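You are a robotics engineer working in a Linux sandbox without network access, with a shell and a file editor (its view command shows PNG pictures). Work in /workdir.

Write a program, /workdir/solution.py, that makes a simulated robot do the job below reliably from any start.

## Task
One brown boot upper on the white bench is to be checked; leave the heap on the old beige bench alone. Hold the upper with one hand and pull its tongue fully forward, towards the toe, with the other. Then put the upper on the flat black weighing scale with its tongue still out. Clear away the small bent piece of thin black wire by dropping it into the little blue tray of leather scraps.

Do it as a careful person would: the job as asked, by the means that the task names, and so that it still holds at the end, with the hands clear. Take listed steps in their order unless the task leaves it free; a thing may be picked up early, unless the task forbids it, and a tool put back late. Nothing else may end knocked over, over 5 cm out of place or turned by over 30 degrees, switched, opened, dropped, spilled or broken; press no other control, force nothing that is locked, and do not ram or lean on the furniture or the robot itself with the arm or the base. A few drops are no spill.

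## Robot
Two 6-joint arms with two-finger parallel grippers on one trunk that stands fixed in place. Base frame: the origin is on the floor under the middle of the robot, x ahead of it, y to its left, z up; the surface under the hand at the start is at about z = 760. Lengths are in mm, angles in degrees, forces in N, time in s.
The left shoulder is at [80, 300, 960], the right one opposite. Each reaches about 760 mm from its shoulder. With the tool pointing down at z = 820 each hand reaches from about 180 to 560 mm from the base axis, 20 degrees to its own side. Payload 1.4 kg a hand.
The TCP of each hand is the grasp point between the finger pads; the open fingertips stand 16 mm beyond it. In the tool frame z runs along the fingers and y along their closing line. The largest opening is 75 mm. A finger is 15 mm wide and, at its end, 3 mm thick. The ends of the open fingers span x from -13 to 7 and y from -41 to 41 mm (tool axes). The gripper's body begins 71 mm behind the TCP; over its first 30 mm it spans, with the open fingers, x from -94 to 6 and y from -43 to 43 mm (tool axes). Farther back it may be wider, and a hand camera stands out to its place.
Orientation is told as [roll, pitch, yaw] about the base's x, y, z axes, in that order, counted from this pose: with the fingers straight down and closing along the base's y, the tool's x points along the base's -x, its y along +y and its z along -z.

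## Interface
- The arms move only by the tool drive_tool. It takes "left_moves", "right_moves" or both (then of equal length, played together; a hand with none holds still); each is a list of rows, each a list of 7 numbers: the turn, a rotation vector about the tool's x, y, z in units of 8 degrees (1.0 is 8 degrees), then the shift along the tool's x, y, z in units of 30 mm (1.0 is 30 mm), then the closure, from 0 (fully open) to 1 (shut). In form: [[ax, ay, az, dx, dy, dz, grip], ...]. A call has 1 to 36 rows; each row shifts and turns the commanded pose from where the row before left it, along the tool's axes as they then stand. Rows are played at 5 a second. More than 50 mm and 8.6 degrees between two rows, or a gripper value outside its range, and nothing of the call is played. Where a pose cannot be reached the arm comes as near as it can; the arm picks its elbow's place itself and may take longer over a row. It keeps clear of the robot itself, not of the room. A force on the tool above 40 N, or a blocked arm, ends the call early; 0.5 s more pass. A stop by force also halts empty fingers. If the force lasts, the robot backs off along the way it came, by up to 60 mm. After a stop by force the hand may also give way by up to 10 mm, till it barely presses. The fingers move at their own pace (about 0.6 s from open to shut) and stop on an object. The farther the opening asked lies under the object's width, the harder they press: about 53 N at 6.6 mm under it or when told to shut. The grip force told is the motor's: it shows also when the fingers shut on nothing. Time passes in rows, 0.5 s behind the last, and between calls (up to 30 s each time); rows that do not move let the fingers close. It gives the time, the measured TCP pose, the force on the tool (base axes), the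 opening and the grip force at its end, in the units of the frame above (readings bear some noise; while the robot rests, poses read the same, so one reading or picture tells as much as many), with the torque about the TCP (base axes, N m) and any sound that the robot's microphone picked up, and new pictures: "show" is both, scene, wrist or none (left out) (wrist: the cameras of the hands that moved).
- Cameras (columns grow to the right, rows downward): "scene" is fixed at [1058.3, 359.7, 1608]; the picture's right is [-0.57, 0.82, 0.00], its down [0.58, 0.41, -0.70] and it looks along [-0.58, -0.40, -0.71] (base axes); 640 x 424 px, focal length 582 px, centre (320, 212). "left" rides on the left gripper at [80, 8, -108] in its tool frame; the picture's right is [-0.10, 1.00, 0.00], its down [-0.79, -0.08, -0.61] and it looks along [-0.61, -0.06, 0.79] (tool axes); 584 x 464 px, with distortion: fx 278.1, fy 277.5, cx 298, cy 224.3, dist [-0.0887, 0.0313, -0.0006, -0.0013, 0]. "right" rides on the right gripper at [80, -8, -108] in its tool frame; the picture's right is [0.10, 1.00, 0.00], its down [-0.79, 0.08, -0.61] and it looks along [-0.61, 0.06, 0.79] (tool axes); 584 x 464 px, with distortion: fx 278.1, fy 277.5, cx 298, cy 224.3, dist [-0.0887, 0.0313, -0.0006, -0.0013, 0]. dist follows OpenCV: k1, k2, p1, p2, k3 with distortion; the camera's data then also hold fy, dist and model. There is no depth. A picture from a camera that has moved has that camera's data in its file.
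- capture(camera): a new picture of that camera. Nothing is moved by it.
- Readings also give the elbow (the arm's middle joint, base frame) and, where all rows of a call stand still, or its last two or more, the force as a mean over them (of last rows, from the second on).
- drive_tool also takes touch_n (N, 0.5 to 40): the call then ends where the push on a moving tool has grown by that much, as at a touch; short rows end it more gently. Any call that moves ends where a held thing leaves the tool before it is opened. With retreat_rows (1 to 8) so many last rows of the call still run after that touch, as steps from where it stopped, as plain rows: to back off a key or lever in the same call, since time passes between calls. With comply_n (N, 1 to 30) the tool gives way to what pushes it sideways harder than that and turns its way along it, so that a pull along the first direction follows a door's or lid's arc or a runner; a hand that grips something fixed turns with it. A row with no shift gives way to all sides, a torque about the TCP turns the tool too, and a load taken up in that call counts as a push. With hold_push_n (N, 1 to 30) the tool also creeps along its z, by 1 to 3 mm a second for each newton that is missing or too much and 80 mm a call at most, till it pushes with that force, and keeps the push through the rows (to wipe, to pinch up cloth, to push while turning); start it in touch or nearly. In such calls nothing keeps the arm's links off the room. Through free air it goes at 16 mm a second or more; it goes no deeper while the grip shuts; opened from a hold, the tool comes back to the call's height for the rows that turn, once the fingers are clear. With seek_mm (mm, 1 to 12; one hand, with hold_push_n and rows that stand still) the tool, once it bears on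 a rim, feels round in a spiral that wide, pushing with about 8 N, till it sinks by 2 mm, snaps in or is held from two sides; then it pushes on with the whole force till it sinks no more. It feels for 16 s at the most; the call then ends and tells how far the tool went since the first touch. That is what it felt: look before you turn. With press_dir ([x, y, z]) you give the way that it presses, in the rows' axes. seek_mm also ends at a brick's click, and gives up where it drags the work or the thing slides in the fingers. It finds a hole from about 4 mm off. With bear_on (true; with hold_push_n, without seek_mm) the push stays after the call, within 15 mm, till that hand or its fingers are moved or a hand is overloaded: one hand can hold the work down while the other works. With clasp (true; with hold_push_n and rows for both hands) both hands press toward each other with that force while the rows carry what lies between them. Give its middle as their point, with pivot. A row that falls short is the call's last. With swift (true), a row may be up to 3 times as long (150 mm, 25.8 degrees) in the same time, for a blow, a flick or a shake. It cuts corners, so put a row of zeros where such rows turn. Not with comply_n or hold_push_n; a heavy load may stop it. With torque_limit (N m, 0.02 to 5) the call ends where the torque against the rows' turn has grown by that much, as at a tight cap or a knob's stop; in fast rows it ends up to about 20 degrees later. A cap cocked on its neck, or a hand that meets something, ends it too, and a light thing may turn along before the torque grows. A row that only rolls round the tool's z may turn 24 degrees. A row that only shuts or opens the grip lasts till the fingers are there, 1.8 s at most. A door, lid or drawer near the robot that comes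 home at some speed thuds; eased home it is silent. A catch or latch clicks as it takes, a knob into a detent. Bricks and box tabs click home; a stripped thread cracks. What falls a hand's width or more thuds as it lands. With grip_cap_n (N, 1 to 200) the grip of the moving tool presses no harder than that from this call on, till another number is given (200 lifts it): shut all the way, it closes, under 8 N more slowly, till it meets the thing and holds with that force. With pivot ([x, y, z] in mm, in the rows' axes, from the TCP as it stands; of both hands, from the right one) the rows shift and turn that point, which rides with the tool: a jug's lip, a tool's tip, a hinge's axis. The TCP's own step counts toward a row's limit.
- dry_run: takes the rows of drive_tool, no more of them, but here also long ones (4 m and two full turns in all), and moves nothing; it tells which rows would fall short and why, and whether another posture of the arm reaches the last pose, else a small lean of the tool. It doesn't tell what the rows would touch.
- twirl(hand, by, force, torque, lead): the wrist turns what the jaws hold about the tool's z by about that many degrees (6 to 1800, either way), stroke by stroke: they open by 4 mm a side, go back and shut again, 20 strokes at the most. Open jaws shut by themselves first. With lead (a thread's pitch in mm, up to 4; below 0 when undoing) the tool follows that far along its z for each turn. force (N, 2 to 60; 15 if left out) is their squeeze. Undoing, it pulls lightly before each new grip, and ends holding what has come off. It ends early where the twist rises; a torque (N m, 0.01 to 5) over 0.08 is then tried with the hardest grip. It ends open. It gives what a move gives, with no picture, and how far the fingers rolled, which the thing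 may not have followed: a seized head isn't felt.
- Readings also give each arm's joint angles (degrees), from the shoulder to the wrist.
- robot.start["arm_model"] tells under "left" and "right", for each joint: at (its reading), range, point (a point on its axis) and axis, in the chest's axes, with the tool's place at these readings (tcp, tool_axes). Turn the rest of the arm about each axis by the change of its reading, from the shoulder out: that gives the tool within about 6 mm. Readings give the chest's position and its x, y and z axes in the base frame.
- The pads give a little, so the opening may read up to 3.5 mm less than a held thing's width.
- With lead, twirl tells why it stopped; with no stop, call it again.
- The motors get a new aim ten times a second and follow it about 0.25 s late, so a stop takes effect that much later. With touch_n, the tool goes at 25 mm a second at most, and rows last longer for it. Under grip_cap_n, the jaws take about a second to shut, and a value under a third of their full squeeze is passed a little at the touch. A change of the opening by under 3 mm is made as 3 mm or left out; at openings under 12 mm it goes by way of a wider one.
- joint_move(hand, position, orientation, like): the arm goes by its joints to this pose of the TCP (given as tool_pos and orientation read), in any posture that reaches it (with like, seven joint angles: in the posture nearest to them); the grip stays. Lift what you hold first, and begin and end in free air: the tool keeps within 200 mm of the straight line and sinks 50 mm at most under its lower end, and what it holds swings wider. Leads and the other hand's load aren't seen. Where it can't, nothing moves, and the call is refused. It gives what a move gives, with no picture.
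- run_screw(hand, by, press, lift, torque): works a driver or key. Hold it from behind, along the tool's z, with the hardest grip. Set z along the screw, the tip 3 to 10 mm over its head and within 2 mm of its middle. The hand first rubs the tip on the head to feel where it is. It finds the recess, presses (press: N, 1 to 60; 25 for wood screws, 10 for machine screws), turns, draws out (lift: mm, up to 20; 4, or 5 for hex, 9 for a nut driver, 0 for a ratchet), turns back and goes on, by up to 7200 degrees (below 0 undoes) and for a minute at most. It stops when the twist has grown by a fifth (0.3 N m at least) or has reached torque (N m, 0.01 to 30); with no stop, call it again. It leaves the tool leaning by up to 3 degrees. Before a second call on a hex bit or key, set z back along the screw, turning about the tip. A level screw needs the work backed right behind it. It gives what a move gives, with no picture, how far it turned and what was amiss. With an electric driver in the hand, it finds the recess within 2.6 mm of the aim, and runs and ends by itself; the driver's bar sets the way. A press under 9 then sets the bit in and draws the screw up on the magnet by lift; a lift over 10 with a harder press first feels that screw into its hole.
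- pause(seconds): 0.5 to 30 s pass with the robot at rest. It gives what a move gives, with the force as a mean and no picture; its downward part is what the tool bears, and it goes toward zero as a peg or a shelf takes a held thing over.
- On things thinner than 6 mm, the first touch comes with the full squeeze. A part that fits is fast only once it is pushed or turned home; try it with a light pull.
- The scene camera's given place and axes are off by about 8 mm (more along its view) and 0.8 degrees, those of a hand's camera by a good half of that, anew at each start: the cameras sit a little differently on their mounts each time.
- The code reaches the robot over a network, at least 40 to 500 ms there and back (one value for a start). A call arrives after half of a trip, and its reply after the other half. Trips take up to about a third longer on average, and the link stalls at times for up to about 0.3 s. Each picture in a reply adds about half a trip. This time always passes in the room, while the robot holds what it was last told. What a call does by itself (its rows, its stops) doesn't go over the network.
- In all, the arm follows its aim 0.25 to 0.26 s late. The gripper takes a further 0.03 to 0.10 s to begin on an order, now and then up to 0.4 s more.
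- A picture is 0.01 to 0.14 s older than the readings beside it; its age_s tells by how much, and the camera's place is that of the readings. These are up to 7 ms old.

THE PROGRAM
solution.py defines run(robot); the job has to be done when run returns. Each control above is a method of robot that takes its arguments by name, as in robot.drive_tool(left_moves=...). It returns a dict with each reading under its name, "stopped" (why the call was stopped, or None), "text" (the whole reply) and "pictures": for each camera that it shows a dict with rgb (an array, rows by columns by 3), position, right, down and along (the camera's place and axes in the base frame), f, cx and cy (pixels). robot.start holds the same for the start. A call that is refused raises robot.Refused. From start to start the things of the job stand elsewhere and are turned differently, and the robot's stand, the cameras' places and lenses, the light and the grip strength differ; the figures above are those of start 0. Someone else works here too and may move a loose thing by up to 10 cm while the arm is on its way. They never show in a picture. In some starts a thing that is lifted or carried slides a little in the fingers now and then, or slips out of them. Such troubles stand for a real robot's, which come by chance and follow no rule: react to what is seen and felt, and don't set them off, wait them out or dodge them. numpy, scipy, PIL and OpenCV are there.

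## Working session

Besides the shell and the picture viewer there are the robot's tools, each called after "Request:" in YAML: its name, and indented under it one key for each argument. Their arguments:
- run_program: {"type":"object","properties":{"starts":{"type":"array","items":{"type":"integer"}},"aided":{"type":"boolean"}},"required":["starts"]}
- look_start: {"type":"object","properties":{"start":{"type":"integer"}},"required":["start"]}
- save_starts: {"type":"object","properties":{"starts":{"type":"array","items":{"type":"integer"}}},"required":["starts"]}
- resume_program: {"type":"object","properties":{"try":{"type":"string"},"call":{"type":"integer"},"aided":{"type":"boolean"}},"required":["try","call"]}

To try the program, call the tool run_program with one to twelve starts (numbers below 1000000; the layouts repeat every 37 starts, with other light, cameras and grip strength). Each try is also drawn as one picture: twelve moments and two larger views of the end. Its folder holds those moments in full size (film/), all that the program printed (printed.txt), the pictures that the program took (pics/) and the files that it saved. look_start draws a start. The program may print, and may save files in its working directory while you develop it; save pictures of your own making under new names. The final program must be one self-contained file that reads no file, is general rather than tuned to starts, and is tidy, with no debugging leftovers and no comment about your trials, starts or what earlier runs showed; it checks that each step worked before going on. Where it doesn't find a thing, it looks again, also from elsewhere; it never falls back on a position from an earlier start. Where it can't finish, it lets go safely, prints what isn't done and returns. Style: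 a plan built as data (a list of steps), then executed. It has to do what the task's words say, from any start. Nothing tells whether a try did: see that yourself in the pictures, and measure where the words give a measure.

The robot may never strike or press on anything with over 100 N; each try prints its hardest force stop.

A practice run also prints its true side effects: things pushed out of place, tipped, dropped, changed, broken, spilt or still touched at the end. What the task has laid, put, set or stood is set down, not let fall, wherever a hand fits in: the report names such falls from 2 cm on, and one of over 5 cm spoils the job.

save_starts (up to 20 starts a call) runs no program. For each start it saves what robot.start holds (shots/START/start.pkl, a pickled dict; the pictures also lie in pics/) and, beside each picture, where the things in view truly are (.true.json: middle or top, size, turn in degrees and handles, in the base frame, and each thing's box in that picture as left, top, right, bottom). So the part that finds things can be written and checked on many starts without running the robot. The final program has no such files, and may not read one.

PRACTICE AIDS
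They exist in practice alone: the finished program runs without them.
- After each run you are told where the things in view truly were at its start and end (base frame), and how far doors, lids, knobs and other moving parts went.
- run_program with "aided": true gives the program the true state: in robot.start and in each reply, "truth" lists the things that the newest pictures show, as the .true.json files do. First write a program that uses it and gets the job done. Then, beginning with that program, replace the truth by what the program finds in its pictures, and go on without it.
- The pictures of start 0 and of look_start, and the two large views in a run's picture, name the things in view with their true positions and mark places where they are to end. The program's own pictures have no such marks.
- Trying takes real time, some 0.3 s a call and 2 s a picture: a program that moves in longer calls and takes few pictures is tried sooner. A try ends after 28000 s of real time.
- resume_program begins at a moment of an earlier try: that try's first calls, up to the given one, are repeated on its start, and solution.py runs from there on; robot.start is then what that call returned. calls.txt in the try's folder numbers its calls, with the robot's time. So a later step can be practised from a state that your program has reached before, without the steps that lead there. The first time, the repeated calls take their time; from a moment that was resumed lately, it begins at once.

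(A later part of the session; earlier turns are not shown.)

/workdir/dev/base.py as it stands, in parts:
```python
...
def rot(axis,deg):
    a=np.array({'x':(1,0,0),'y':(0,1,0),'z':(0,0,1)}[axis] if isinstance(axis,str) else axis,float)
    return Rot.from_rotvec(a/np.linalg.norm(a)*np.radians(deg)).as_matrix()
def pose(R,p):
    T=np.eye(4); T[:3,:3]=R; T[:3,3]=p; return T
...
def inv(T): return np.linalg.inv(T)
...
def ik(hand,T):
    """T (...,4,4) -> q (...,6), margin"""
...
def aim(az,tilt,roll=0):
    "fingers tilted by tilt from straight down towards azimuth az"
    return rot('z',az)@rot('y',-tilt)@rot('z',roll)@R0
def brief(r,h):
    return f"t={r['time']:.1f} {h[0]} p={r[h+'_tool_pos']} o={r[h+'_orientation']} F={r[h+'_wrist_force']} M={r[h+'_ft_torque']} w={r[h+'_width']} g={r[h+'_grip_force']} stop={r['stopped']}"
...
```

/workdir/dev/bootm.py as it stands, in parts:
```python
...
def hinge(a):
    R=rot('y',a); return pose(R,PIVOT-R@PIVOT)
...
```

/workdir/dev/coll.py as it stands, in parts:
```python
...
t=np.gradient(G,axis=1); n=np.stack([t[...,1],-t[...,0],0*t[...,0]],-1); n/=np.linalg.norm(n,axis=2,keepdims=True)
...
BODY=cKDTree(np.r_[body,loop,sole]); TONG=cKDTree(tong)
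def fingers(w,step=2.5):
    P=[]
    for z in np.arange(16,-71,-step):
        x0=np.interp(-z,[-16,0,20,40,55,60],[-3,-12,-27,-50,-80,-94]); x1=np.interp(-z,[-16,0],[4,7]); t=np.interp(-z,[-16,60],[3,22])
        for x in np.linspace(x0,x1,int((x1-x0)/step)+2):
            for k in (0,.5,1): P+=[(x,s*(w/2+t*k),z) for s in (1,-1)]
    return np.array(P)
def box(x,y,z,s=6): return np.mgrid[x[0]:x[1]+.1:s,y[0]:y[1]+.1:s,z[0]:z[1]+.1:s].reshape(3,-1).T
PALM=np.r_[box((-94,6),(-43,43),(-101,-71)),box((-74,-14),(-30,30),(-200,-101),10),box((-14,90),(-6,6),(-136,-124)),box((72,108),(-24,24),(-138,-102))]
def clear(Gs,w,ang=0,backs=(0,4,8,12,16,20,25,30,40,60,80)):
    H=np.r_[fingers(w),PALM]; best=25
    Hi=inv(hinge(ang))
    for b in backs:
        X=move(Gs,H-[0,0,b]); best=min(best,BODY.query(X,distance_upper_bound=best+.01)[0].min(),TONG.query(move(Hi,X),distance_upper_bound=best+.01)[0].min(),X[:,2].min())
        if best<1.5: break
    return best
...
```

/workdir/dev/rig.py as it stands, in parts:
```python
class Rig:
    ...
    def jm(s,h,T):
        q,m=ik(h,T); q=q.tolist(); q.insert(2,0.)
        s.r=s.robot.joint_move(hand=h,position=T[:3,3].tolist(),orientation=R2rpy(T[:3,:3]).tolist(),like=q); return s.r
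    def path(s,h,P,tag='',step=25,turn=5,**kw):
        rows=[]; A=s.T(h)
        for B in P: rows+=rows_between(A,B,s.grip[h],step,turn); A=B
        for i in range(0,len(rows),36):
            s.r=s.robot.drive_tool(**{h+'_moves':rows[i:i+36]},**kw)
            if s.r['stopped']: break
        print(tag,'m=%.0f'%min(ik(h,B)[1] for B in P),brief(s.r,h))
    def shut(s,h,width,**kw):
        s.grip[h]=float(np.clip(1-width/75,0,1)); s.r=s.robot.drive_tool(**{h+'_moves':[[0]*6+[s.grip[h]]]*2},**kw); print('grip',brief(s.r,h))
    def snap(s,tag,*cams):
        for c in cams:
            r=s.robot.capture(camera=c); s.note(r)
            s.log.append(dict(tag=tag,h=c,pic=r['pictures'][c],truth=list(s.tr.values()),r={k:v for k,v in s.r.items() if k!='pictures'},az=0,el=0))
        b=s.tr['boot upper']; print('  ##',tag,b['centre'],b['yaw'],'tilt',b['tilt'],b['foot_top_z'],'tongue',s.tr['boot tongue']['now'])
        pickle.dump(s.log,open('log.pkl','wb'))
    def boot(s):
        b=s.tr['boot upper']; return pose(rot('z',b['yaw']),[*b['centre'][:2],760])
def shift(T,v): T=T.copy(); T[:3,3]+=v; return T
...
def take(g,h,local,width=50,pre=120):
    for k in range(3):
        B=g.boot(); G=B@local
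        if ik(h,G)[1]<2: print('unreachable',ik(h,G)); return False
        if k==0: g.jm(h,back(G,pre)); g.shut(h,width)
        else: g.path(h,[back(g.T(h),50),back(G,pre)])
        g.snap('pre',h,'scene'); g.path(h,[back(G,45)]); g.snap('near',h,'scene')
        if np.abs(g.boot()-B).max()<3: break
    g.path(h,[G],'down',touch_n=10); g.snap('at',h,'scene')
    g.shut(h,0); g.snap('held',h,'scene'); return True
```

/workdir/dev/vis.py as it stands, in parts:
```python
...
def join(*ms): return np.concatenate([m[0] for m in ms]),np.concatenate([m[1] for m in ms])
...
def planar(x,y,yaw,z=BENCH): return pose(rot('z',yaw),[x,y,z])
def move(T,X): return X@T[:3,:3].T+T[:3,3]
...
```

```bash
cd /workdir; cat > dev/e6.py <<'E'
F=np.diag([1,-1,1,1.])
def run(robot):
    g=Rig(robot); g.snap('start','scene'); B=g.boot(); x=B[0,3]
    if abs(x-667)<3 or abs(x-494)<3:   # side pinch
        h='left'; take(g,h,pose(aim(3,52 if x>600 else 30,0),[-68,32,116]),40,100)
        for dz in (20,20,20):
            g.path(h,[shift(g.T(h),[0,0,dz])],'lift'); g.snap('lift','scene',h)
        T=g.T(h); B=g.boot(); L=inv(B)@T
        y0=np.degrees(np.arctan2(B[1,0],B[0,0]))
        P=[planar_(*((1-k)*B[:2,3]+k*np.array([500,-20])),(1-k)*y0-k*55)@L for k in np.linspace(.2,1,5)]
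        g.path(h,P,'carry'); g.snap('carried','scene',h)
        g.r=robot.pause(seconds=10); g.snap('waited','scene')
        for k in range(4):
            g.path(h,[shift(g.T(h),[0,0,-15])],'down'); g.snap('down','scene',h)
    else:
        h='right'; p=(B@[70,0,53,1])[:3]; az=np.degrees(np.arctan2(p[1]+300,p[0]-60)); R=aim(az,45 if x>700 else 30); G=pose(R,p-R@[0,0,16])
        g.jm(h,shift(G,[-30,0,90])); g.shut(h,0 if x>700 else 25); g.path(h,[shift(G,[0,0,20])]); g.snap('pre',h,'scene')
        g.path(h,[shift(G,[0,0,0])]); g.snap('at',h,'scene')
        d=(R.T@[0,0,-1]).tolist()
        g.r=robot.drive_tool(right_moves=[[0]*6+[g.grip[h]]]*8,hold_push_n=6,press_dir=d); print(brief(g.r,h)); print(g.r['text'][:300]); g.snap('pressed',h,'scene')
        for k in range(3):
            g.path(h,[shift(g.T(h),[-50,0,0])],'drag',step=10,hold_push_n=6,press_dir=d); g.snap('drag','scene')
def planar_(x,y,yaw): return pose(rot('z',yaw),[x,y,760])
E
sed -i "s/g.path(h,\[G\],'down',touch_n=10)/g.path(h,[G],'down')/" dev/rig.py
cat dev/base.py dev/rig.py dev/e6.py > solution.py
```

```text
(no output)
```

Request:
run_program:
  starts: [0,3,29,6]
  aided: true

```text
start 0: the program ran to its end; ended at 32 s after 40 calls; force stops 0; side effects: upper held is still touched; picture: runs/011_start0/film.png
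truly, at the start (base frame, mm): boot upper middle [667.0, -35.0, 827.0], turned 11.0 degrees; boot tongue middle [670.0, -36.0, 869.0], turned to -0.0 degrees (shut 0.0, open 75.0); kitchen scale pan top [490.0, 210.0, 778.0], turned -90.0 degrees; bent wire tie middle [483.0, -210.0, 774.0], turned -95.0 degrees; scrap tray middle [757.0, -260.0, 777.0], turned 109.0 degrees; strip of arrow stickers middle [263.0, -245.0, 764.0], its own corners [[248.0, -156.0, 760.0], [232.0, -330.0, 760.0], [275.0, -334.0, 771.0], [291.0, -159.0, 771.0]], 89% lying open; kitchen scale tare button middle [386.0, 155.0, 779.0], slid to -0.0 (shut 0.0, open 2.0); kitchen scale middle [472.0, 210.0, 769.0], turned -90.0 degrees; zero key middle [560.0, 333.0, 816.0], slid to -0.0 (shut 0.0, open 6.0); count key middle [560.0, 365.0, 816.0], slid to -0.0 (shut 0.0, open 6.0); long white string middle [369.0, -386.0, 761.0]
truly, at the end (base frame, mm): boot upper middle [508.0, -23.0, 828.0], turned -53.0 degrees; boot tongue middle [509.0, -26.0, 870.0], turned to -0.0 degrees (shut 0.0, open 75.0); kitchen scale pan top [490.0, 210.0, 778.0], turned -90.0 degrees; bent wire tie middle [483.0, -210.0, 774.0], turned -95.0 degrees; scrap tray middle [757.0, -260.0, 777.0], turned 109.0 degrees; kitchen scale tare button middle [386.0, 155.0, 779.0], slid to -0.0 (shut 0.0, open 2.0); kitchen scale middle [472.0, 210.0, 769.0], turned -90.0 degrees; zero key middle [560.0, 333.0, 816.0], slid to -0.0 (shut 0.0, open 6.0); strip of arrow stickers middle [263.0, -245.0, 764.0], its own corners [[248.0, -156.0, 760.0], [232.0, -330.0, 760.0], [275.0, -334.0, 771.0], [291.0, -159.0, 771.0]], 89% lying open; count key middle [560.0, 365.0, 816.0], slid to -0.0 (shut 0.0, open 6.0);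 long white string middle [369.0, -386.0, 761.0]; leather offcut middle [720.0, -264.0, 765.0], turned 117.0 degrees; leather offcut middle [745.0, -263.0, 765.0], turned 100.0 degrees; leather offcut middle [765.0, -248.0, 765.0], turned 110.0 degrees; leather offcut middle [790.0, -247.0, 765.0], turned 108.0 degrees
truly, parts that move: boot tongue turns from 0 (shut) to 75 (open) degrees: -0 at the start, -0 to -0 on the way, -0 at the end; kitchen scale tare button slides from 0 (shut) to 2 (open) mm: -0 at the start, -0 to -0 on the way, -0 at the end; zero key slides from 0 (shut) to 6 (open) mm: -0 at the start, -0 to -0 on the way, -0 at the end; count key slides from 0 (shut) to 6 (open) mm: -0 at the start, -0 to -0 on the way, -0 at the end
35.0, 827.0] 11.0 tilt 0 [760.0, 894.0] tongue -0.0
grip t=2.7 l p=[516.5, -37.4, 941.5] o=[-0.7, -51.9, 14.2] F=[1.2, -2.6, 1.8] M=[0.03, 0.08, -0.03] w=40.0 g=0.1 stop=None
  ## pre [667.0, -35.0, 827.0] 11.0 tilt 0 [760.0, 894.0] tongue -0.0
 m=38 t=4.3 l p=[557.4, -20.8, 902.6] o=[1.0, -51.9, 13.7] F=[-6.3, 6.6, -0.3] M=[0.09, 0.02, 0.05] w=40.0 g=0.0 stop=None
  ## near [667.0, -35.0, 827.0] 11.0 tilt 0 [760.0, 894.0] tongue -0.0
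down m=30 t=5.8 l p=[594.4, -18.0, 877.1] o=[0.2, -52.3, 14.1] F=[-4.6, 2.9, -0.7] M=[0.08, 0.02, 0.1] w=40.0 g=0.1 stop=None
  ## at [667.0, -35.0, 827.0] 11.0 tilt 0 [760.0, 894.0] tongue -0.0
grip t=7.8 l p=[595.4, -16.4, 877.7] o=[1.3, -52.5, 12.9] F=[-4.7, 3.7, -0.1] M=[0.02, 0.06, 0.08] w=7.7 g=52.4 stop=None
  ## held [668.0, -35.0, 828.0] 10.0 tilt 1 [760.0, 896.0] tongue -0.0
lift m=24 t=9.2 l p=[589.7, -15.3, 882.9] o=[3.0, -50.6, 11.0] F=[-12.8, 10.9, -4.2] M=[0.01, -0.02, 0.03] w=7.7 g=52.6 stop=None
  ## lift [660.0, -35.0, 830.0] 10.0 tilt 2 [758.0, 903.0] tongue -0.0
lift m=19 t=10.4 l p=[590.2, -15.2, 906.0] o=[2.7, -50.8, 11.2] F=[-11.2, 9.0, -3.3] M=[0.04, 0.01, 0.03] w=7.7 g=53.2 stop=None
  ## lift [661.0, -36.0, 854.0] 10.0 tilt 2 [782.0, 926.0] tongue -0.0
lift m=8 t=11.7 l p=[589.5, -14.5, 924.2] o=[2.8, -50.6, 11.1] F=[-5.6, 5.9, -2.9] M=[0.07, 0.03, 0.06] w=7.7 g=53.1 stop=None
  ## lift [660.0, -35.0, 871.0] 9.0 tilt 2 [799.0, 944.0] tongue -0.0
carry m=54 t=15.7 l p=[487.5, 53.5, 908.5] o=[2.2, -49.8, -51.1] F=[5.5, -2.0, -2.3] M=[0.12, 0.03, 0.06] w=7.7 g=53.3 stop=None
  ## carried [501.0, -20.0, 859.0] -53.0 tilt 2 [786.0, 932.0] tongue -0.0
  ## waited [500.0, -19.0, 859.0] -53.0 tilt 3 [786.0, 933.0] tongue -0.0
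down m=66 t=27.8 l p=[487.8, 53.3, 904.4] o=[2.9, -50.8, -51.7] F=[1.5, -0.5, 0.4] M=[0.17, 0.12, 0.04] w=7.6 g=53.1 stop=None
  ## down [502.0, -20.0, 857.0] -53.0 tilt 1 [787.0, 927.0] tongue -0.0
down m=65 t=29.1 l p=[488.4, 52.9, 890.2] o=[2.8, -50.7, -51.6] F=[3.7, -1.6, -0.3] M=[0.21, 0.16, 0.07] w=7.6 g=53.2 stop=None
  ## down [502.0, -20.0, 842.0] -53.0 tilt 1 [772.0, 913.0] tongue -0.0
down m=64 t=30.4 l p=[488.8, 52.1, 876.5] o=[2.9, -50.8, -51.7] F=[0.4, -0.4, -0.8] M=[0.19, 0.1, 0.04] w=7.6 g=53.1 stop=None
  ## down [503.0, -21.0, 829.0] -53.0 tilt 1 [759.0, 899.0] tongue -0.0
down m=62 t=31.7 l p=[492.7, 49.4, 873.2] o=[3.9, -52.0, -52.5] F=[-3.2, 1.2, 5.1] M=[0.56, 0.43, 0.03] w=7.6 g=52.7 stop=None
  ## down [508.0, -23.0, 828.0] -53.0 tilt 0 [760.0, 895.0] tongue -0.0

start 3: the program ran to its end; ended at 14 s after 18 calls; force stops 0; side effects: none; picture: runs/011_start3/film.png
truly, at the start (base frame, mm): boot upper middle [724.0, -94.0, 827.0], turned -175.0 degrees; boot tongue middle [721.0, -93.0, 869.0], turned to -0.0 degrees (shut 0.0, open 75.0); kitchen scale pan top [584.0, 160.0, 778.0], turned -90.0 degrees; bent wire tie middle [631.0, -216.0, 774.0], turned 141.0 degrees; scrap tray middle [782.0, -279.0, 777.0], turned 49.0 degrees; count key middle [610.0, 315.0, 816.0], slid to -0.0 (shut 0.0, open 6.0); zero key middle [610.0, 283.0, 816.0], slid to -0.0 (shut 0.0, open 6.0); kitchen scale tare button middle [480.0, 105.0, 779.0], slid to -0.0 (shut 0.0, open 2.0); kitchen scale middle [566.0, 160.0, 769.0], turned -90.0 degrees; strip of arrow stickers middle [313.0, -295.0, 764.0], its own corners [[298.0, -206.0, 760.0], [282.0, -380.0, 760.0], [325.0, -384.0, 771.0], [341.0, -210.0, 771.0]], 89% lying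 open
truly, at the end (base frame, mm): boot upper middle [715.0, -88.0, 827.0], turned -171.0 degrees; boot tongue middle [713.0, -88.0, 869.0], turned to -0.0 degrees (shut 0.0, open 75.0); kitchen scale pan top [584.0, 160.0, 778.0], turned -90.0 degrees; bent wire tie middle [631.0, -216.0, 774.0], turned 141.0 degrees; scrap tray middle [782.0, -279.0, 777.0], turned 49.0 degrees; kitchen scale tare button middle [480.0, 105.0, 779.0], slid to -0.0 (shut 0.0, open 2.0); count key middle [610.0, 315.0, 816.0], slid to -0.0 (shut 0.0, open 6.0); zero key middle [610.0, 283.0, 816.0], slid to -0.0 (shut 0.0, open 6.0); kitchen scale middle [566.0, 160.0, 769.0], turned -90.0 degrees; strip of arrow stickers middle [313.0, -295.0, 764.0], its own corners [[298.0, -206.0, 760.0], [282.0, -380.0, 760.0], [325.0, -384.0, 771.0], [341.0, -210.0, 771.0]], 89% lying open; leather offcut middle [760.0, -249.0, 765.0], turned 57.0 degrees; leather offcut middle [773.0, -270.0, 765.0], turned 40.0 degrees; leather offcut middle [796.0, -280.0, 765.0], turned 50.0 degrees; long white string middle [419.0, -436.0, 761.0]; leather offcut middle [810.0, -301.0, 765.0], turned 48.0 degrees
truly, parts that move: boot tongue turns from 0 (shut) to 75 (open) degrees: -0 at the start, -0 to -0 on the way, -0 at the end; count key slides from 0 (shut) to 6 (open) mm: -0 at the start, -0 to -0 on the way, -0 at the end; zero key slides from 0 (shut) to 6 (open) mm: -0 at the start, -0 to -0 on the way, -0 at the end; kitchen scale tare button slides from 0 (shut) to 2 (open) mm: -0 at the start, -0 to -0 on the way, -0 at the end
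  ## start [724.0, -94.0, 827.0] -175.0 tilt 0 [760.0, 894.0] tongue -0.0
grip t=2.7 r p=[611.3, -105.4, 914.2] o=[-0.2, -44.6, 18.7] F=[-2.9, -0.4, -1.1] M=[0.03, -0.01, -0.01] w=0.0 g=45.6 stop=None
 m=51 t=4.1 r p=[642.3, -101.3, 847.7] o=[0.3, -45.1, 18.1] F=[-4.3, -0.6, 0.5] M=[-0.04, 0.16, -0.01] w=0.0 g=46.1 stop=None
  ## pre [724.0, -94.0, 827.0] -175.0 tilt 0 [760.0, 894.0] tongue -0.0
 m=53 t=5.1 r p=[649.6, -101.3, 831.2] o=[-0.2, -46.3, 18.7] F=[3.9, 1.4, 3.5] M=[-0.05, 0.12, -0.03] w=0.0 g=46.0 stop=None
  ## at [724.0, -94.0, 827.0] -175.0 tilt 0 [760.0, 894.0] tongue -0.0
t=7.5 r p=[653.1, -99.8, 825.7] o=[-0.1, -47.5, 18.7] F=[-3.1, -0.8, 4.6] M=[-0.04, 0.11, -0.05] w=0.0 g=45.4 stop=None
time: 7.5
left_tool_pos: [399.0, 301.2, 885.2]
left_orientation: [0.3, -0.5, -0.3]
left_wrist_force: [-0.4, 0.5, 0.8]
left_mean force: [-0.32, 0.16, -0.22]
left_ft_torque: [-0.01, -0.01, -0.03]
left_width: 75.0
left_grip_force: 0.0
left_joint angles: [0.0, 26.7, 0.0, 93.2, 59.6, 90.3, -0.3]
left_elb
  ## pressed [726.0, -94.0, 827.0] -175.0 tilt 0 [760.0, 894.0] tongue -0.0
drag m=72 t=9.6 r p=[628.4, -99.3, 821.5] o=[-0.8, -53.3, 19.0] F=[7.5, 1.6, 1.9] M=[-0.01, -0.03, 0.1] w=0.0 g=45.5 stop=None
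  ## drag [715.0, -88.0, 827.0] -171.0 tilt 1 [759.0, 896.0] tongue -0.0
drag m=72 t=11.5 r p=[553.3, -104.7, 779.1] o=[-0.5, -46.5, 19.1] F=[1.3, 0.1, -0.3] M=[-0.05, -0.1, 0.0] w=0.0 g=45.9 stop=None
  ## drag [715.0, -88.0, 827.0] -171.0 tilt 0 [760.0, 894.0] tongue -0.0
drag m=58 t=13.4 r p=[516.9, -102.3, 771.6] o=[-0.4, -49.3, 18.7] F=[5.0, 0.1, -0.1] M=[-0.04, 0.07, 0.06] w=0.0 g=45.9 stop=None
  ## drag [715.0, -88.0, 827.0] -171.0 tilt 0 [760.0, 894.0] tongue -0.0

start 29: the program ran to its end; ended at 15 s after 18 calls; force stops 0; side effects: upper held is still touched; picture: runs/011_start29/film.png
truly, at the start (base frame, mm): boot upper middle [662.0, -55.0, 827.0], turned -176.0 degrees; boot tongue middle [659.0, -54.0, 869.0], turned to -0.0 degrees (shut 0.0, open 75.0); kitchen scale pan top [590.0, 160.0, 778.0], turned -90.0 degrees; bent wire tie middle [532.0, -214.0, 774.0], turned -52.0 degrees; scrap tray middle [702.0, -211.0, 777.0], turned 98.0 degrees; strip of arrow stickers middle [313.0, -295.0, 764.0], its own corners [[298.0, -206.0, 760.0], [282.0, -380.0, 760.0], [325.0, -384.0, 771.0], [341.0, -210.0, 771.0]], 89% lying open; kitchen scale tare button middle [486.0, 105.0, 779.0], slid to -0.0 (shut 0.0, open 2.0); count key middle [610.0, 315.0, 816.0], slid to -0.0 (shut 0.0, open 6.0); zero key middle [610.0, 283.0, 816.0], slid to -0.0 (shut 0.0, open 6.0); long white string middle [419.0, -436.0, 761.0]; kitchen scale middle [572.0, 160.0, 769.0], turned -90.0 degrees
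truly, at the end (base frame, mm): boot upper middle [599.0, -73.0, 834.0], turned 171.0 degrees; boot tongue middle [592.0, -70.0, 876.0], turned to -0.0 degrees (shut 0.0, open 75.0); kitchen scale pan top [590.0, 160.0, 778.0], turned -90.0 degrees; bent wire tie middle [532.0, -214.0, 774.0], turned -52.0 degrees; scrap tray middle [702.0, -211.0, 777.0], turned 98.0 degrees; kitchen scale tare button middle [486.0, 105.0, 779.0], slid to -0.0 (shut 0.0, open 2.0); kitchen scale middle [572.0, 160.0, 769.0], turned -90.0 degrees; leather offcut middle [664.0, -208.0, 765.0], turned 106.0 degrees; leather offcut middle [690.0, -212.0, 765.0], turned 89.0 degrees; leather offcut middle [712.0, -201.0, 765.0], turned 99.0 degrees; strip of arrow stickers middle [313.0, -295.0, 764.0], its own corners [[298.0, -206.0, 760.0], [282.0, -380.0, 760.0], [325.0, -384.0, 771.0], [341.0, -210.0, 771.0]], 89% lying open; leather offcut middle [737.0, -205.0, 765.0], turned 97.0 degrees; zero key middle [610.0, 283.0, 816.0], slid to -0.0 (shut 0.0, open 6.0); count key middle [610.0, 315.0, 816.0], slid to -0.0 (shut 0.0, open 6.0); long white string middle [419.0, -436.0, 761.0]
truly, parts that move: boot tongue turns from 0 (shut) to 75 (open) degrees: -0 at the start, -0 to -0 on the way, -0 at the end; kitchen scale tare button slides from 0 (shut) to 2 (open) mm: -0 at the start, -0 to -0 on the way, -0 at the end; count key slides from 0 (shut) to 6 (open) mm: -0 at the start, -0 to -0 on the way, -0 at the end; zero key slides from 0 (shut) to 6 (open) mm: -0 at the start, -0 to -0 on the way, -0 at the end
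  ## start [662.0, -55.0, 827.0] -176.0 tilt 0 [760.0, 894.0] tongue -0.0
grip t=2.9 r p=[554.5, -64.4, 918.7] o=[0.1, -29.9, 24.0] F=[-5.7, -2.7, -1.8] M=[0.02, 0.04, -0.06] w=24.9 g=0.0 stop=None
 m=38 t=4.5 r p=[583.8, -62.8, 850.8] o=[-0.3, -29.9, 24.4] F=[1.0, 0.9, 0.9] M=[-0.03, 0.14, -0.08] w=24.9 g=0.0 stop=None
  ## pre [662.0, -55.0, 827.0] -176.0 tilt 0 [760.0, 894.0] tongue -0.0
 m=41 t=5.7 r p=[587.5, -60.9, 837.5] o=[0.0, -30.8, 24.5] F=[4.9, 3.4, 6.3] M=[-0.16, 0.09, -0.12] w=24.6 g=0.0 stop=None
  ## at [662.0, -55.0, 827.0] -176.0 tilt 0 [760.0, 894.0] tongue -0.0
t=8.3 r p=[587.7, -60.8, 837.1] o=[0.0, -30.8, 24.5] F=[4.9, 3.9, 8.8] M=[-0.21, 0.17, -0.07] w=24.6 g=0.0 stop=None
time: 8.3
left_tool_pos: [303.4, 299.8, 1032.1]
left_orientation: [0.4, 0.8, -0.6]
left_wrist_force: [-0.5, 0.7, -0.1]
left_mean force: [-0.24, 0.19, -0.02]
left_ft_torque: [-0.03, 0.0, 0.01]
left_width: 75.0
left_grip_force: 0.1
left_joint angles: [0.3, 5.1, 0.0, 87.5, 88.2, 90.4, -0.3]
left_elbow:
  ## pressed [662.0, -55.0, 827.0] -176.0 tilt 0 [760.0, 894.0] tongue -0.0
drag m=61 t=10.6 r p=[566.0, -56.5, 832.1] o=[-1.1, -37.4, 24.8] F=[8.8, 2.9, 2.6] M=[-0.05, -0.04, 0.02] w=24.9 g=1.2 stop=None
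  ## drag [661.0, -55.0, 827.0] -176.0 tilt 1 [759.0, 896.0] tongue -0.0
drag m=77 t=12.5 r p=[521.0, -53.9, 829.4] o=[-0.9, -38.3, 24.5] F=[6.4, 2.2, 1.9] M=[-0.06, -0.03, 0.06] w=24.9 g=0.3 stop=None
  ## drag [632.0, -68.0, 827.0] 174.0 tilt 1 [759.0, 896.0] tongue -0.0
drag m=68 t=14.3 r p=[472.9, -51.5, 823.9] o=[-0.6, -38.8, 24.3] F=[6.7, 1.1, 3.9] M=[-0.1, 0.02, 0.08] w=24.9 g=1.0 stop=None
  ## drag [599.0, -73.0, 834.0] 171.0 tilt 5 [754.0, 914.0] tongue -0.0

start 6: the program ran to its end; ended at 27 s after 40 calls; force stops 0; side effects: upper held is still touched; picture: runs/011_start6/film.png
truly, at the start (base frame, mm): boot upper middle [494.0, 79.0, 827.0], turned -13.0 degrees; boot tongue middle [496.0, 77.0, 869.0], turned to -0.0 degrees (shut 0.0, open 75.0); kitchen scale pan top [468.0, 271.0, 778.0], turned -90.0 degrees; bent wire tie middle [525.0, -68.0, 774.0], turned -158.0 degrees; scrap tray middle [652.0, -94.0, 777.0], turned 12.0 degrees; long white string middle [419.0, -386.0, 761.0]; strip of arrow stickers middle [313.0, -245.0, 764.0], its own corners [[298.0, -156.0, 760.0], [282.0, -330.0, 760.0], [325.0, -334.0, 771.0], [341.0, -159.0, 771.0]], 89% lying open; kitchen scale tare button middle [364.0, 216.0, 779.0], slid to -0.0 (shut 0.0, open 2.0); mobile phone middle [394.0, -590.0, 765.0], turned -88.0 degrees; kitchen scale middle [450.0, 271.0, 769.0], turned -90.0 degrees; leather offcut middle [661.0, -128.0, 765.0], turned 12.0 degrees; leather offcut middle [663.0, -103.0, 765.0], turned 14.0 degrees; leather offcut middle [650.0, -82.0, 765.0], turned 3.0 degrees; leather offcut middle [653.0, -56.0, 765.0], turned 20.0 degrees; white string scrap middle [741.0, -389.0, 762.0]; zero key middle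 [610.0, 333.0, 816.0], slid to -0.0 (shut 0.0, open 6.0)
truly, at the end (base frame, mm): boot upper middle [527.0, -32.0, 858.0], turned -54.0 degrees; boot tongue middle [526.0, -32.0, 901.0], turned to -0.0 degrees (shut 0.0, open 75.0); kitchen scale pan top [468.0, 271.0, 778.0], turned -90.0 degrees; bent wire tie middle [525.0, -68.0, 774.0], turned -158.0 degrees; scrap tray middle [671.0, -108.0, 777.0], turned 12.0 degrees; long white string middle [419.0, -386.0, 761.0]; strip of arrow stickers middle [313.0, -245.0, 764.0], its own corners [[298.0, -156.0, 760.0], [282.0, -330.0, 760.0], [325.0, -334.0, 771.0], [341.0, -159.0, 771.0]], 89% lying open; leather offcut middle [672.0, -71.0, 765.0], turned 20.0 degrees; leather offcut middle [669.0, -96.0, 765.0], turned 3.0 degrees; kitchen scale tare button middle [364.0, 216.0, 779.0], slid to -0.0 (shut 0.0, open 2.0); kitchen scale middle [450.0, 271.0, 769.0], turned -90.0 degrees; leather offcut middle [682.0, -118.0, 765.0], turned 13.0 degrees; leather offcut middle [680.0, -143.0, 765.0], turned 11.0 degrees; mobile phone middle [394.0, -590.0, 765.0], turned -88.0 degrees; zero key middle [610.0, 333.0, 816.0], slid to -0.0 (shut 0.0, open 6.0); count key middle [610.0, 365.0, 816.0], slid to -0.0 (shut 0.0, open 6.0)
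truly, parts that move: boot tongue turns from 0 (shut) to 75 (open) degrees: -0 at the start, -0 to -0 on the way, -0 at the end; kitchen scale tare button slides from 0 (shut) to 2 (open) mm: -0 at the start, -0 to -0 on the way, -0 at the end; zero key slides from 0 (shut) to 6 (open) mm: -0 at the start, -0 to -0 on the way, -0 at the end; count key slides from 0 (shut) to 6 (open) mm: -0 at the start, -0 to -0 on the way, -0 at the end
 827.0] -13.0 tilt 0 [760.0, 894.0] tongue -0.0
grip t=2.5 l p=[385.7, 134.2, 961.0] o=[-0.2, -29.5, -9.6] F=[2.7, -1.3, 1.9] M=[0.0, 0.08, 0.05] w=40.0 g=0.0 stop=None
  ## pre [494.0, 79.0, 827.0] -13.0 tilt 0 [760.0, 894.0] tongue -0.0
 m=57 t=3.9 l p=[413.9, 128.9, 921.9] o=[0.0, -30.9, -10.1] F=[-3.2, 1.0, 2.3] M=[0.01, 0.03, 0.07] w=40.0 g=0.0 stop=None
  ## near [494.0, 79.0, 827.0] -13.0 tilt 0 [760.0, 894.0] tongue -0.0
down m=65 t=5.2 l p=[432.4, 126.0, 874.9] o=[0.4, -30.0, -10.0] F=[-2.1, 0.4, 2.6] M=[0.1, 0.09, 0.08] w=40.0 g=0.0 stop=None
  ## at [494.0, 79.0, 827.0] -13.0 tilt 0 [760.0, 894.0] tongue -0.0
grip t=6.8 l p=[433.5, 129.1, 874.3] o=[1.3, -29.8, -10.9] F=[-2.2, -0.2, 1.3] M=[0.14, 0.2, 0.01] w=7.8 g=52.3 stop=None
  ## held [495.0, 86.0, 829.0] -14.0 tilt 2 [759.0, 899.0] tongue -0.0
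lift m=61 t=7.9 l p=[428.7, 131.4, 879.8] o=[1.8, -27.9, -11.2] F=[-2.0, 2.6, -5.2] M=[0.09, 0.0, 0.01] w=7.8 g=51.9 stop=None
  ## lift [488.0, 88.0, 831.0] -14.0 tilt 3 [758.0, 905.0] tongue -0.0
lift m=57 t=8.8 l p=[423.9, 133.2, 896.8] o=[1.9, -26.8, -11.4] F=[1.2, -0.5, -4.0] M=[0.11, -0.02, 0.01] w=7.8 g=52.3 stop=None
  ## lift [483.0, 90.0, 847.0] -14.0 tilt 4 [770.0, 924.0] tongue -0.0
lift m=52 t=9.8 l p=[424.5, 133.3, 916.6] o=[1.7, -26.8, -11.3] F=[0.1, -0.6, -4.9] M=[0.04, -0.04, 0.0] w=7.8 g=51.7 stop=None
  ## lift [483.0, 89.0, 867.0] -14.0 tilt 4 [790.0, 944.0] tongue -0.0
carry m=42 t=12.6 l p=[489.0, 53.4, 929.4] o=[2.8, -28.4, -52.0] F=[-5.9, 1.5, -2.8] M=[0.14, -0.05, 0.06] w=7.8 g=52.4 stop=None
  ## carried [503.0, -15.0, 879.0] -54.0 tilt 5 [803.0, 956.0] tongue -0.0
  ## waited [503.0, -16.0, 880.0] -54.0 tilt 5 [803.0, 957.0] tongue -0.0
down m=46 t=24.2 l p=[489.7, 51.3, 918.3] o=[2.8, -28.3, -52.1] F=[-6.8, 5.2, -1.8] M=[-0.04, -0.1, -0.09] w=7.8 g=52.3 stop=None
  ## down [504.0, -17.0, 869.0] -54.0 tilt 5 [792.0, 946.0] tongue -0.0
down m=48 t=25.2 l p=[496.5, 47.4, 913.2] o=[3.7, -30.2, -52.5] F=[-1.9, 0.7, 1.1] M=[0.07, -0.05, 0.04] w=7.8 g=51.8 stop=None
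  ## down [512.0, -21.0, 865.0] -54.0 tilt 3 [794.0, 937.0] tongue -0.0
down m=52 t=26.1 l p=[502.5, 43.7, 907.8] o=[4.4, -32.1, -53.0] F=[-0.3, -0.2, 3.1] M=[-0.09, -0.16, 0.05] w=7.8 g=52.1 stop=None
  ## down [519.0, -27.0, 862.0] -54.0 tilt 3 [789.0, 935.0] tongue -0.0
down m=56 t=27.2 l p=[509.0, 39.1, 901.7] o=[5.4, -34.3, -53.6] F=[0.2, 0.4, 4.2] M=[-0.16, -0.3, 0.05] w=7.8 g=51.6 stop=None
  ## down [527.0, -32.0, 858.0] -54.0 tilt 4 [780.0, 936.0] tongue -0.0
```

```bash
cd /workdir/dev; export OMP_NUM_THREADS=1 OPENBLAS_NUM_THREADS=1; cat > g8.py <<'E'
from coll import *
np.set_printoptions(precision=0,suppress=True,linewidth=220)
F=np.diag([1,-1,1,1.])
PULL=[((y,az,t),pose(aim(az,t),[x,y,152])) for x,y,az in ((-12,-25,60),(-8,-15,75),(-7,0,90),(-8,15,105)) for t in (15,30,45,60,70)]
HOLD=[((s,t),(F@pose(aim(3,t),[-70,32,116])@F if s<0 else pose(aim(3,t),[-70,32,116]))) for s in (1,-1) for t in (22,30,40,50,60)]
print([k for k,_ in HOLD])
def hand(w): return np.r_[fingers(w,5),PALM[::2],box((-84,-4),(-40,40),(-260,-180),16)]
trees=[cKDTree(move(H,hand(8))) for _,H in HOLD]
for k,P in PULL:
    c=clear(P,64); c2=min(clear(hinge(a)@P,w,a,(0,)) if False else BODY.query(move(hinge(a)@P,np.r_[fingers(w,5),PALM]))[0].min() for a,w in ((20,16),(40,16),(60,16),(76,16),(76,50)))
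    zmin=move(hinge(76)@P,hand(50))[:,2].min()
    X=np.concatenate([move(P,hand(64)-[0,0,b]) for b in (0,40,80)])
    print(k,'clear %.0f pull %.0f zmin %.0f'%(c,c2,zmin),np.array([t.query(X)[0].min() for t in trees]))
xs=np.arange(340,641,30); ys=np.arange(-120,121,40)
for yaw in (0,-15,-30,-45,-60,-80,-100):
    B=np.array([[planar(x,y,yaw) for x in xs] for y in ys]); M=[]
    for k,P in PULL:
        Ts=[hinge(a)@P for a in (0,20,40,60,78)]+[P@pose(np.eye(3),[0,0,-70]),hinge(76)@P@pose(np.eye(3),[0,0,-50])]
        M.append(np.min([ik('right',B@T)[1] for T in Ts],0))
    M=np.array(M); print('yaw',yaw,xs)
    for i,y in enumerate(ys): print('%5d'%y,' '.join('%3.0f:%-9s'%(M[:,i,j].max(),'%d/%d'%PULL[M[:,i,j].argmax()][0][1:]) if M[:,i,j].max()>4 else '  .          ' for j in range(len(xs))))
E
python3 g8.py
```

```text
[(1, 22), (1, 30), (1, 40), (1, 50), (1, 60), (-1, 22), (-1, 30), (-1, 40), (-1, 50), (-1, 60)]
(-25, 60, 15) clear 18 pull 44 zmin 80 [ 1.  0.  1.  2. 16.  0.  1.  0.  1.  7.]
(-25, 60, 30) clear 21 pull 46 zmin 95 [ 0.  1.  1.  1. 15.  0.  0.  0.  0.  1.]
(-25, 60, 45) clear 21 pull 49 zmin 103 [ 1.  1.  1.  2. 16.  0.  0.  0.  0.  1.]
(-25, 60, 60) clear 19 pull 51 zmin 103 [ 0.  2.  2.  3. 18.  0.  1.  0.  1.  0.]
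(-25, 60, 70) clear 17 pull 51 zmin 102 [ 6.  7.  8.  8. 19.  0.  0.  1.  1.  1.]
(-15, 75, 15) clear 21 pull 47 zmin 88 [ 1.  1.  0.  1. 15.  1.  0.  0.  1. 12.]
(-15, 75, 30) clear 22 pull 50 zmin 98 [ 1.  0.  0.  2. 16.  0.  1.  0.  1.  7.]
(-15, 75, 45) clear 20 pull 52 zmin 99 [ 1.  1.  1.  2. 18.  1.  1.  1.  1.  4.]
(-15, 75, 60) clear 18 pull 52 zmin 99 [ 2.  2.  1.  5. 23.  0.  1.  0.  1.  5.]
(-15, 75, 70) clear 18 pull 52 zmin 99 [ 9. 10. 12. 14. 26.  1.  0.  0.  0.  4.]
(0, 90, 15) clear 20 pull 48 zmin 98 [ 0.  1.  0.  1. 13.  0.  0.  0.  1. 13.]
(0, 90, 30) clear 17 pull 48 zmin 96 [ 1.  1.  1.  1. 13.  1.  0.  0.  0. 13.]
(0, 90, 45) clear 15 pull 48 zmin 93 [ 1.  1.  1.  1. 16.  0.  0.  1.  1. 14.]
(0, 90, 60) clear 11 pull 49 zmin 90 [ 2.  2.  1.  7. 23.  0.  0.  1.  1. 15.]
(0, 90, 70) clear 9 pull 50 zmin 88 [ 5.  9. 11. 15. 27.  1.  1.  0.  1. 15.]
(15, 105, 15) clear 14 pull 43 zmin 93 [ 0.  0.  0.  1.  4.  1.  0.  0.  3. 15.]
(15, 105, 30) clear 11 pull 43 zmin 80 [ 0.  1.  1.  1. 10.  1.  0.  1.  1. 15.]
(15, 105, 45) clear 9 pull 43 zmin 70 [ 1.  1.  0.  2. 15.  0.  0.  0.  1. 17.]
(15, 105, 60) clear 3 pull 45 zmin 59 [ 1.  1.  0. 11. 23.  0.  0.  0.  1. 20.]
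(15, 105, 70) clear 1 pull 44 zmin 53 [ 2.  5.  9. 18. 23.  0.  0.  1.  6. 24.]
yaw 0 [340 370 400 430 460 490 520 550 580 610 640]
 -120   .             .             .             .             .             .             .             .             .             .             .          
  -80   .             .             .             .             .             .             .             .             .             .             .          
  -40   .             .             .             .             .             .             .             .             .             .             .          
    0   9:60/70       .             .             .             .             .             .             .             .             .             .          
   40  16:60/70       .             .             .             .             .             .             .             .             .             .          
   80  20:60/70       .             .             .             .             .             .             .             .             .             .          
  120  18:75/70       .             .             .             .             .             .             .             .             .             .          
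yaw -15 [340 370 400 430 460 490 520 550 580 610 640]
 -120   6:60/70       8:60/70       .             .             .             .             .             .             .             .             .          
  -80  12:75/70      12:75/70      13:60/70       .             .             .             .             .             .             .             .          
  -40  12:75/70      17:75/70      17:75/70      11:60/70       .             .             .             .             .             .             .          
    0  17:60/60      17:75/70      18:60/70      21:60/70       .             .             .             .             .             .             .          
   40  24:60/60      19:60/70      23:60/70      24:60/70       5:90/70       .             .             .             .             .             .          
   80  31:60/60      26:60/70      29:60/70      20:75/70       8:90/70       .             .             .             .             .             .          
  120  32:60/60      33:60/70      36:60/70      23:75/70       .             .             .             .             .             .             .          
yaw -30 [340 370 400 430 460 490 520 550 580 610 640]
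 -120  15:60/60      14:60/60      13:75/70      17:75/70      17:75/70      18:60/70       .             .             .             .             .          
  -80  18:60/60      20:60/60      19:60/60      17:75/70      19:60/70      24:60/70      15:75/70       .             .             .             .          
  -40  22:60/60      24:60/60      27:60/60      22:60/60      23:60/70      28:60/70      20:75/70       .             .             .             .          
    0  27:60/60      29:60/60      32:60/60      31:60/60      28:60/70      33:60/70      22:75/70       .             .             .             .          
   40  33:60/60      33:60/60      33:60/60      33:60/60      34:60/70      37:60/70      25:75/70       .             .             .             .          
   80  35:60/60      35:60/60      35:60/60      38:60/70      40:60/70      36:60/70      26:75/70       .             .             .             .          
  120  39:60/70      41:60/70      43:60/70      44:60/70      43:60/70      32:75/70      16:75/70       .             .             .             .          
yaw -45 [340 370 400 430 460 490 520 550 580 610 640]
 -120  17:60/60      20:60/60      22:60/60      25:60/60      29:60/60      29:60/60      27:60/70      32:60/70      23:75/70       6:90/70       .          
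  -80  24:60/60      25:60/60      27:60/60      30:60/60      32:60/60      32:60/60      32:60/60      37:60/70      27:60/70      15:90/70       .          
  -40  31:60/60      31:60/60      33:60/60      33:60/60      34:60/60      34:60/60      37:60/70      40:60/70      31:60/70      19:75/70       .          
    0  36:60/60      36:60/60      36:60/60      36:60/60      36:60/60      39:60/70      43:60/70      43:60/70      32:60/70      20:75/70       .          
   40  40:60/60      39:60/60      39:60/60      40:60/70      43:60/70      46:60/70      46:60/70      46:60/70      36:75/70      16:75/70       .          
   80  38:60/60      42:60/60      42:60/60      42:60/60      45:60/70      49:60/70      49:60/70      46:60/70      38:75/70       .             .          
  120  40:75/60      42:75/70      46:75/70      47:75/70      46:75/70      46:60/70      49:60/70      44:75/70      31:75/70       .             .          
yaw -60 [340 370 400 430 460 490 520 550 580 610 640]
 -120  28:60/45      28:60/60      31:60/60      33:60/60      34:60/60      35:60/60      35:60/60      38:60/70      44:60/70      44:60/70      36:60/70    
  -80  29:60/60      34:60/60      36:60/60      37:60/60      37:60/60      37:60/60      40:60/70      44:60/70      47:60/70      47:60/70      40:60/70    
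  -40  31:60/60      34:60/60      37:60/60      40:60/60      40:60/60      41:60/60      43:60/70      46:60/70      49:60/70      50:60/70      42:60/70    
    0  32:60/45      33:60/60      35:60/60      38:60/60      41:60/60      44:60/60      46:75/70      46:75/70      46:75/70      48:60/70      46:75/70    
   40  35:60/45      35:60/45      35:75/60      41:75/60      41:75/70      45:75/70      47:75/70      48:75/70      48:75/70      48:75/70      48:75/70    
   80  33:60/45      36:60/45      38:60/45      44:75/60      46:75/60      45:75/60      45:75/70      46:75/70      46:75/70      46:75/70      44:75/70    
  120  38:75/45      37:75/45      39:75/60      44:75/60      45:75/60      46:75/60      46:75/60      47:75/60      44:75/70      45:75/70      36:75/70    
yaw -80 [340 370 400 430 460 490 520 550 580 610 640]
 -120  27:60/45      30:60/45      31:60/45      31:60/45      33:60/60      36:75/60      39:75/60      40:75/70      45:75/70      46:75/70      46:75/70    
  -80  23:60/30      29:60/45      34:60/45      35:60/45      35:60/45      36:60/45      40:75/60      46:75/60      46:75/60      47:75/60      47:75/60    
  -40  19:60/30      25:60/45      29:60/45      32:75/45      34:60/45      35:60/45      38:75/60      45:75/60      45:75/60      45:75/60      45:75/60    
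    0  23:75/30      23:75/30      23:75/30      30:75/45      37:75/45      39:75/45      39:75/45      42:75/60      42:75/60      43:75/60      43:75/60    
   40  22:75/30      24:90/30      24:90/30      29:75/45      37:75/45      41:75/45      41:75/45      40:75/60      40:75/60      41:75/60      39:75/70    
   80  17:90/30      22:90/30      26:90/30      30:75/45      33:75/45      35:75/60      37:75/60      38:75/60      35:75/60      37:75/70      26:90/70    
  120  16:90/30      20:75/45      22:75/45      26:75/60      32:75/60      35:75/60      36:75/60      30:75/70      33:75/70      23:90/70      11:105/70   
yaw -100 [340 370 400 430 460 490 520 550 580 610 640]
 -120  13:75/15      15:75/30      20:75/30      22:75/30      24:75/30      25:75/30      29:75/45      36:75/45      40:75/45      38:75/60      38:75/60    
  -80  15:75/15      14:75/15      16:75/30      22:75/30      23:90/30      26:90/30      27:90/30      34:75/45      32:75/45      36:75/60      36:75/60    
  -40  14:90/15      15:90/15      13:105/15     17:75/30      18:90/30      22:90/30      26:75/45      25:75/45      32:75/60      34:75/60      27:75/70    
    0  11:90/15      13:105/15      9:75/30      10:90/30      15:90/30      18:75/45      20:75/60      27:75/60      32:75/60      24:75/70      21:75/70    
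   40   5:90/15       5:105/15      .             9:90/30      13:75/70      18:75/70      19:75/70      20:75/70      21:75/70      15:90/60      15:90/70    
   80   .             .             5:90/30       .             .             9:90/45       4:90/60       9:90/60       9:90/70      13:90/70       .          
  120   .             .             .             .             .             5:90/60       8:90/60      10:90/70       .             .             .          
```

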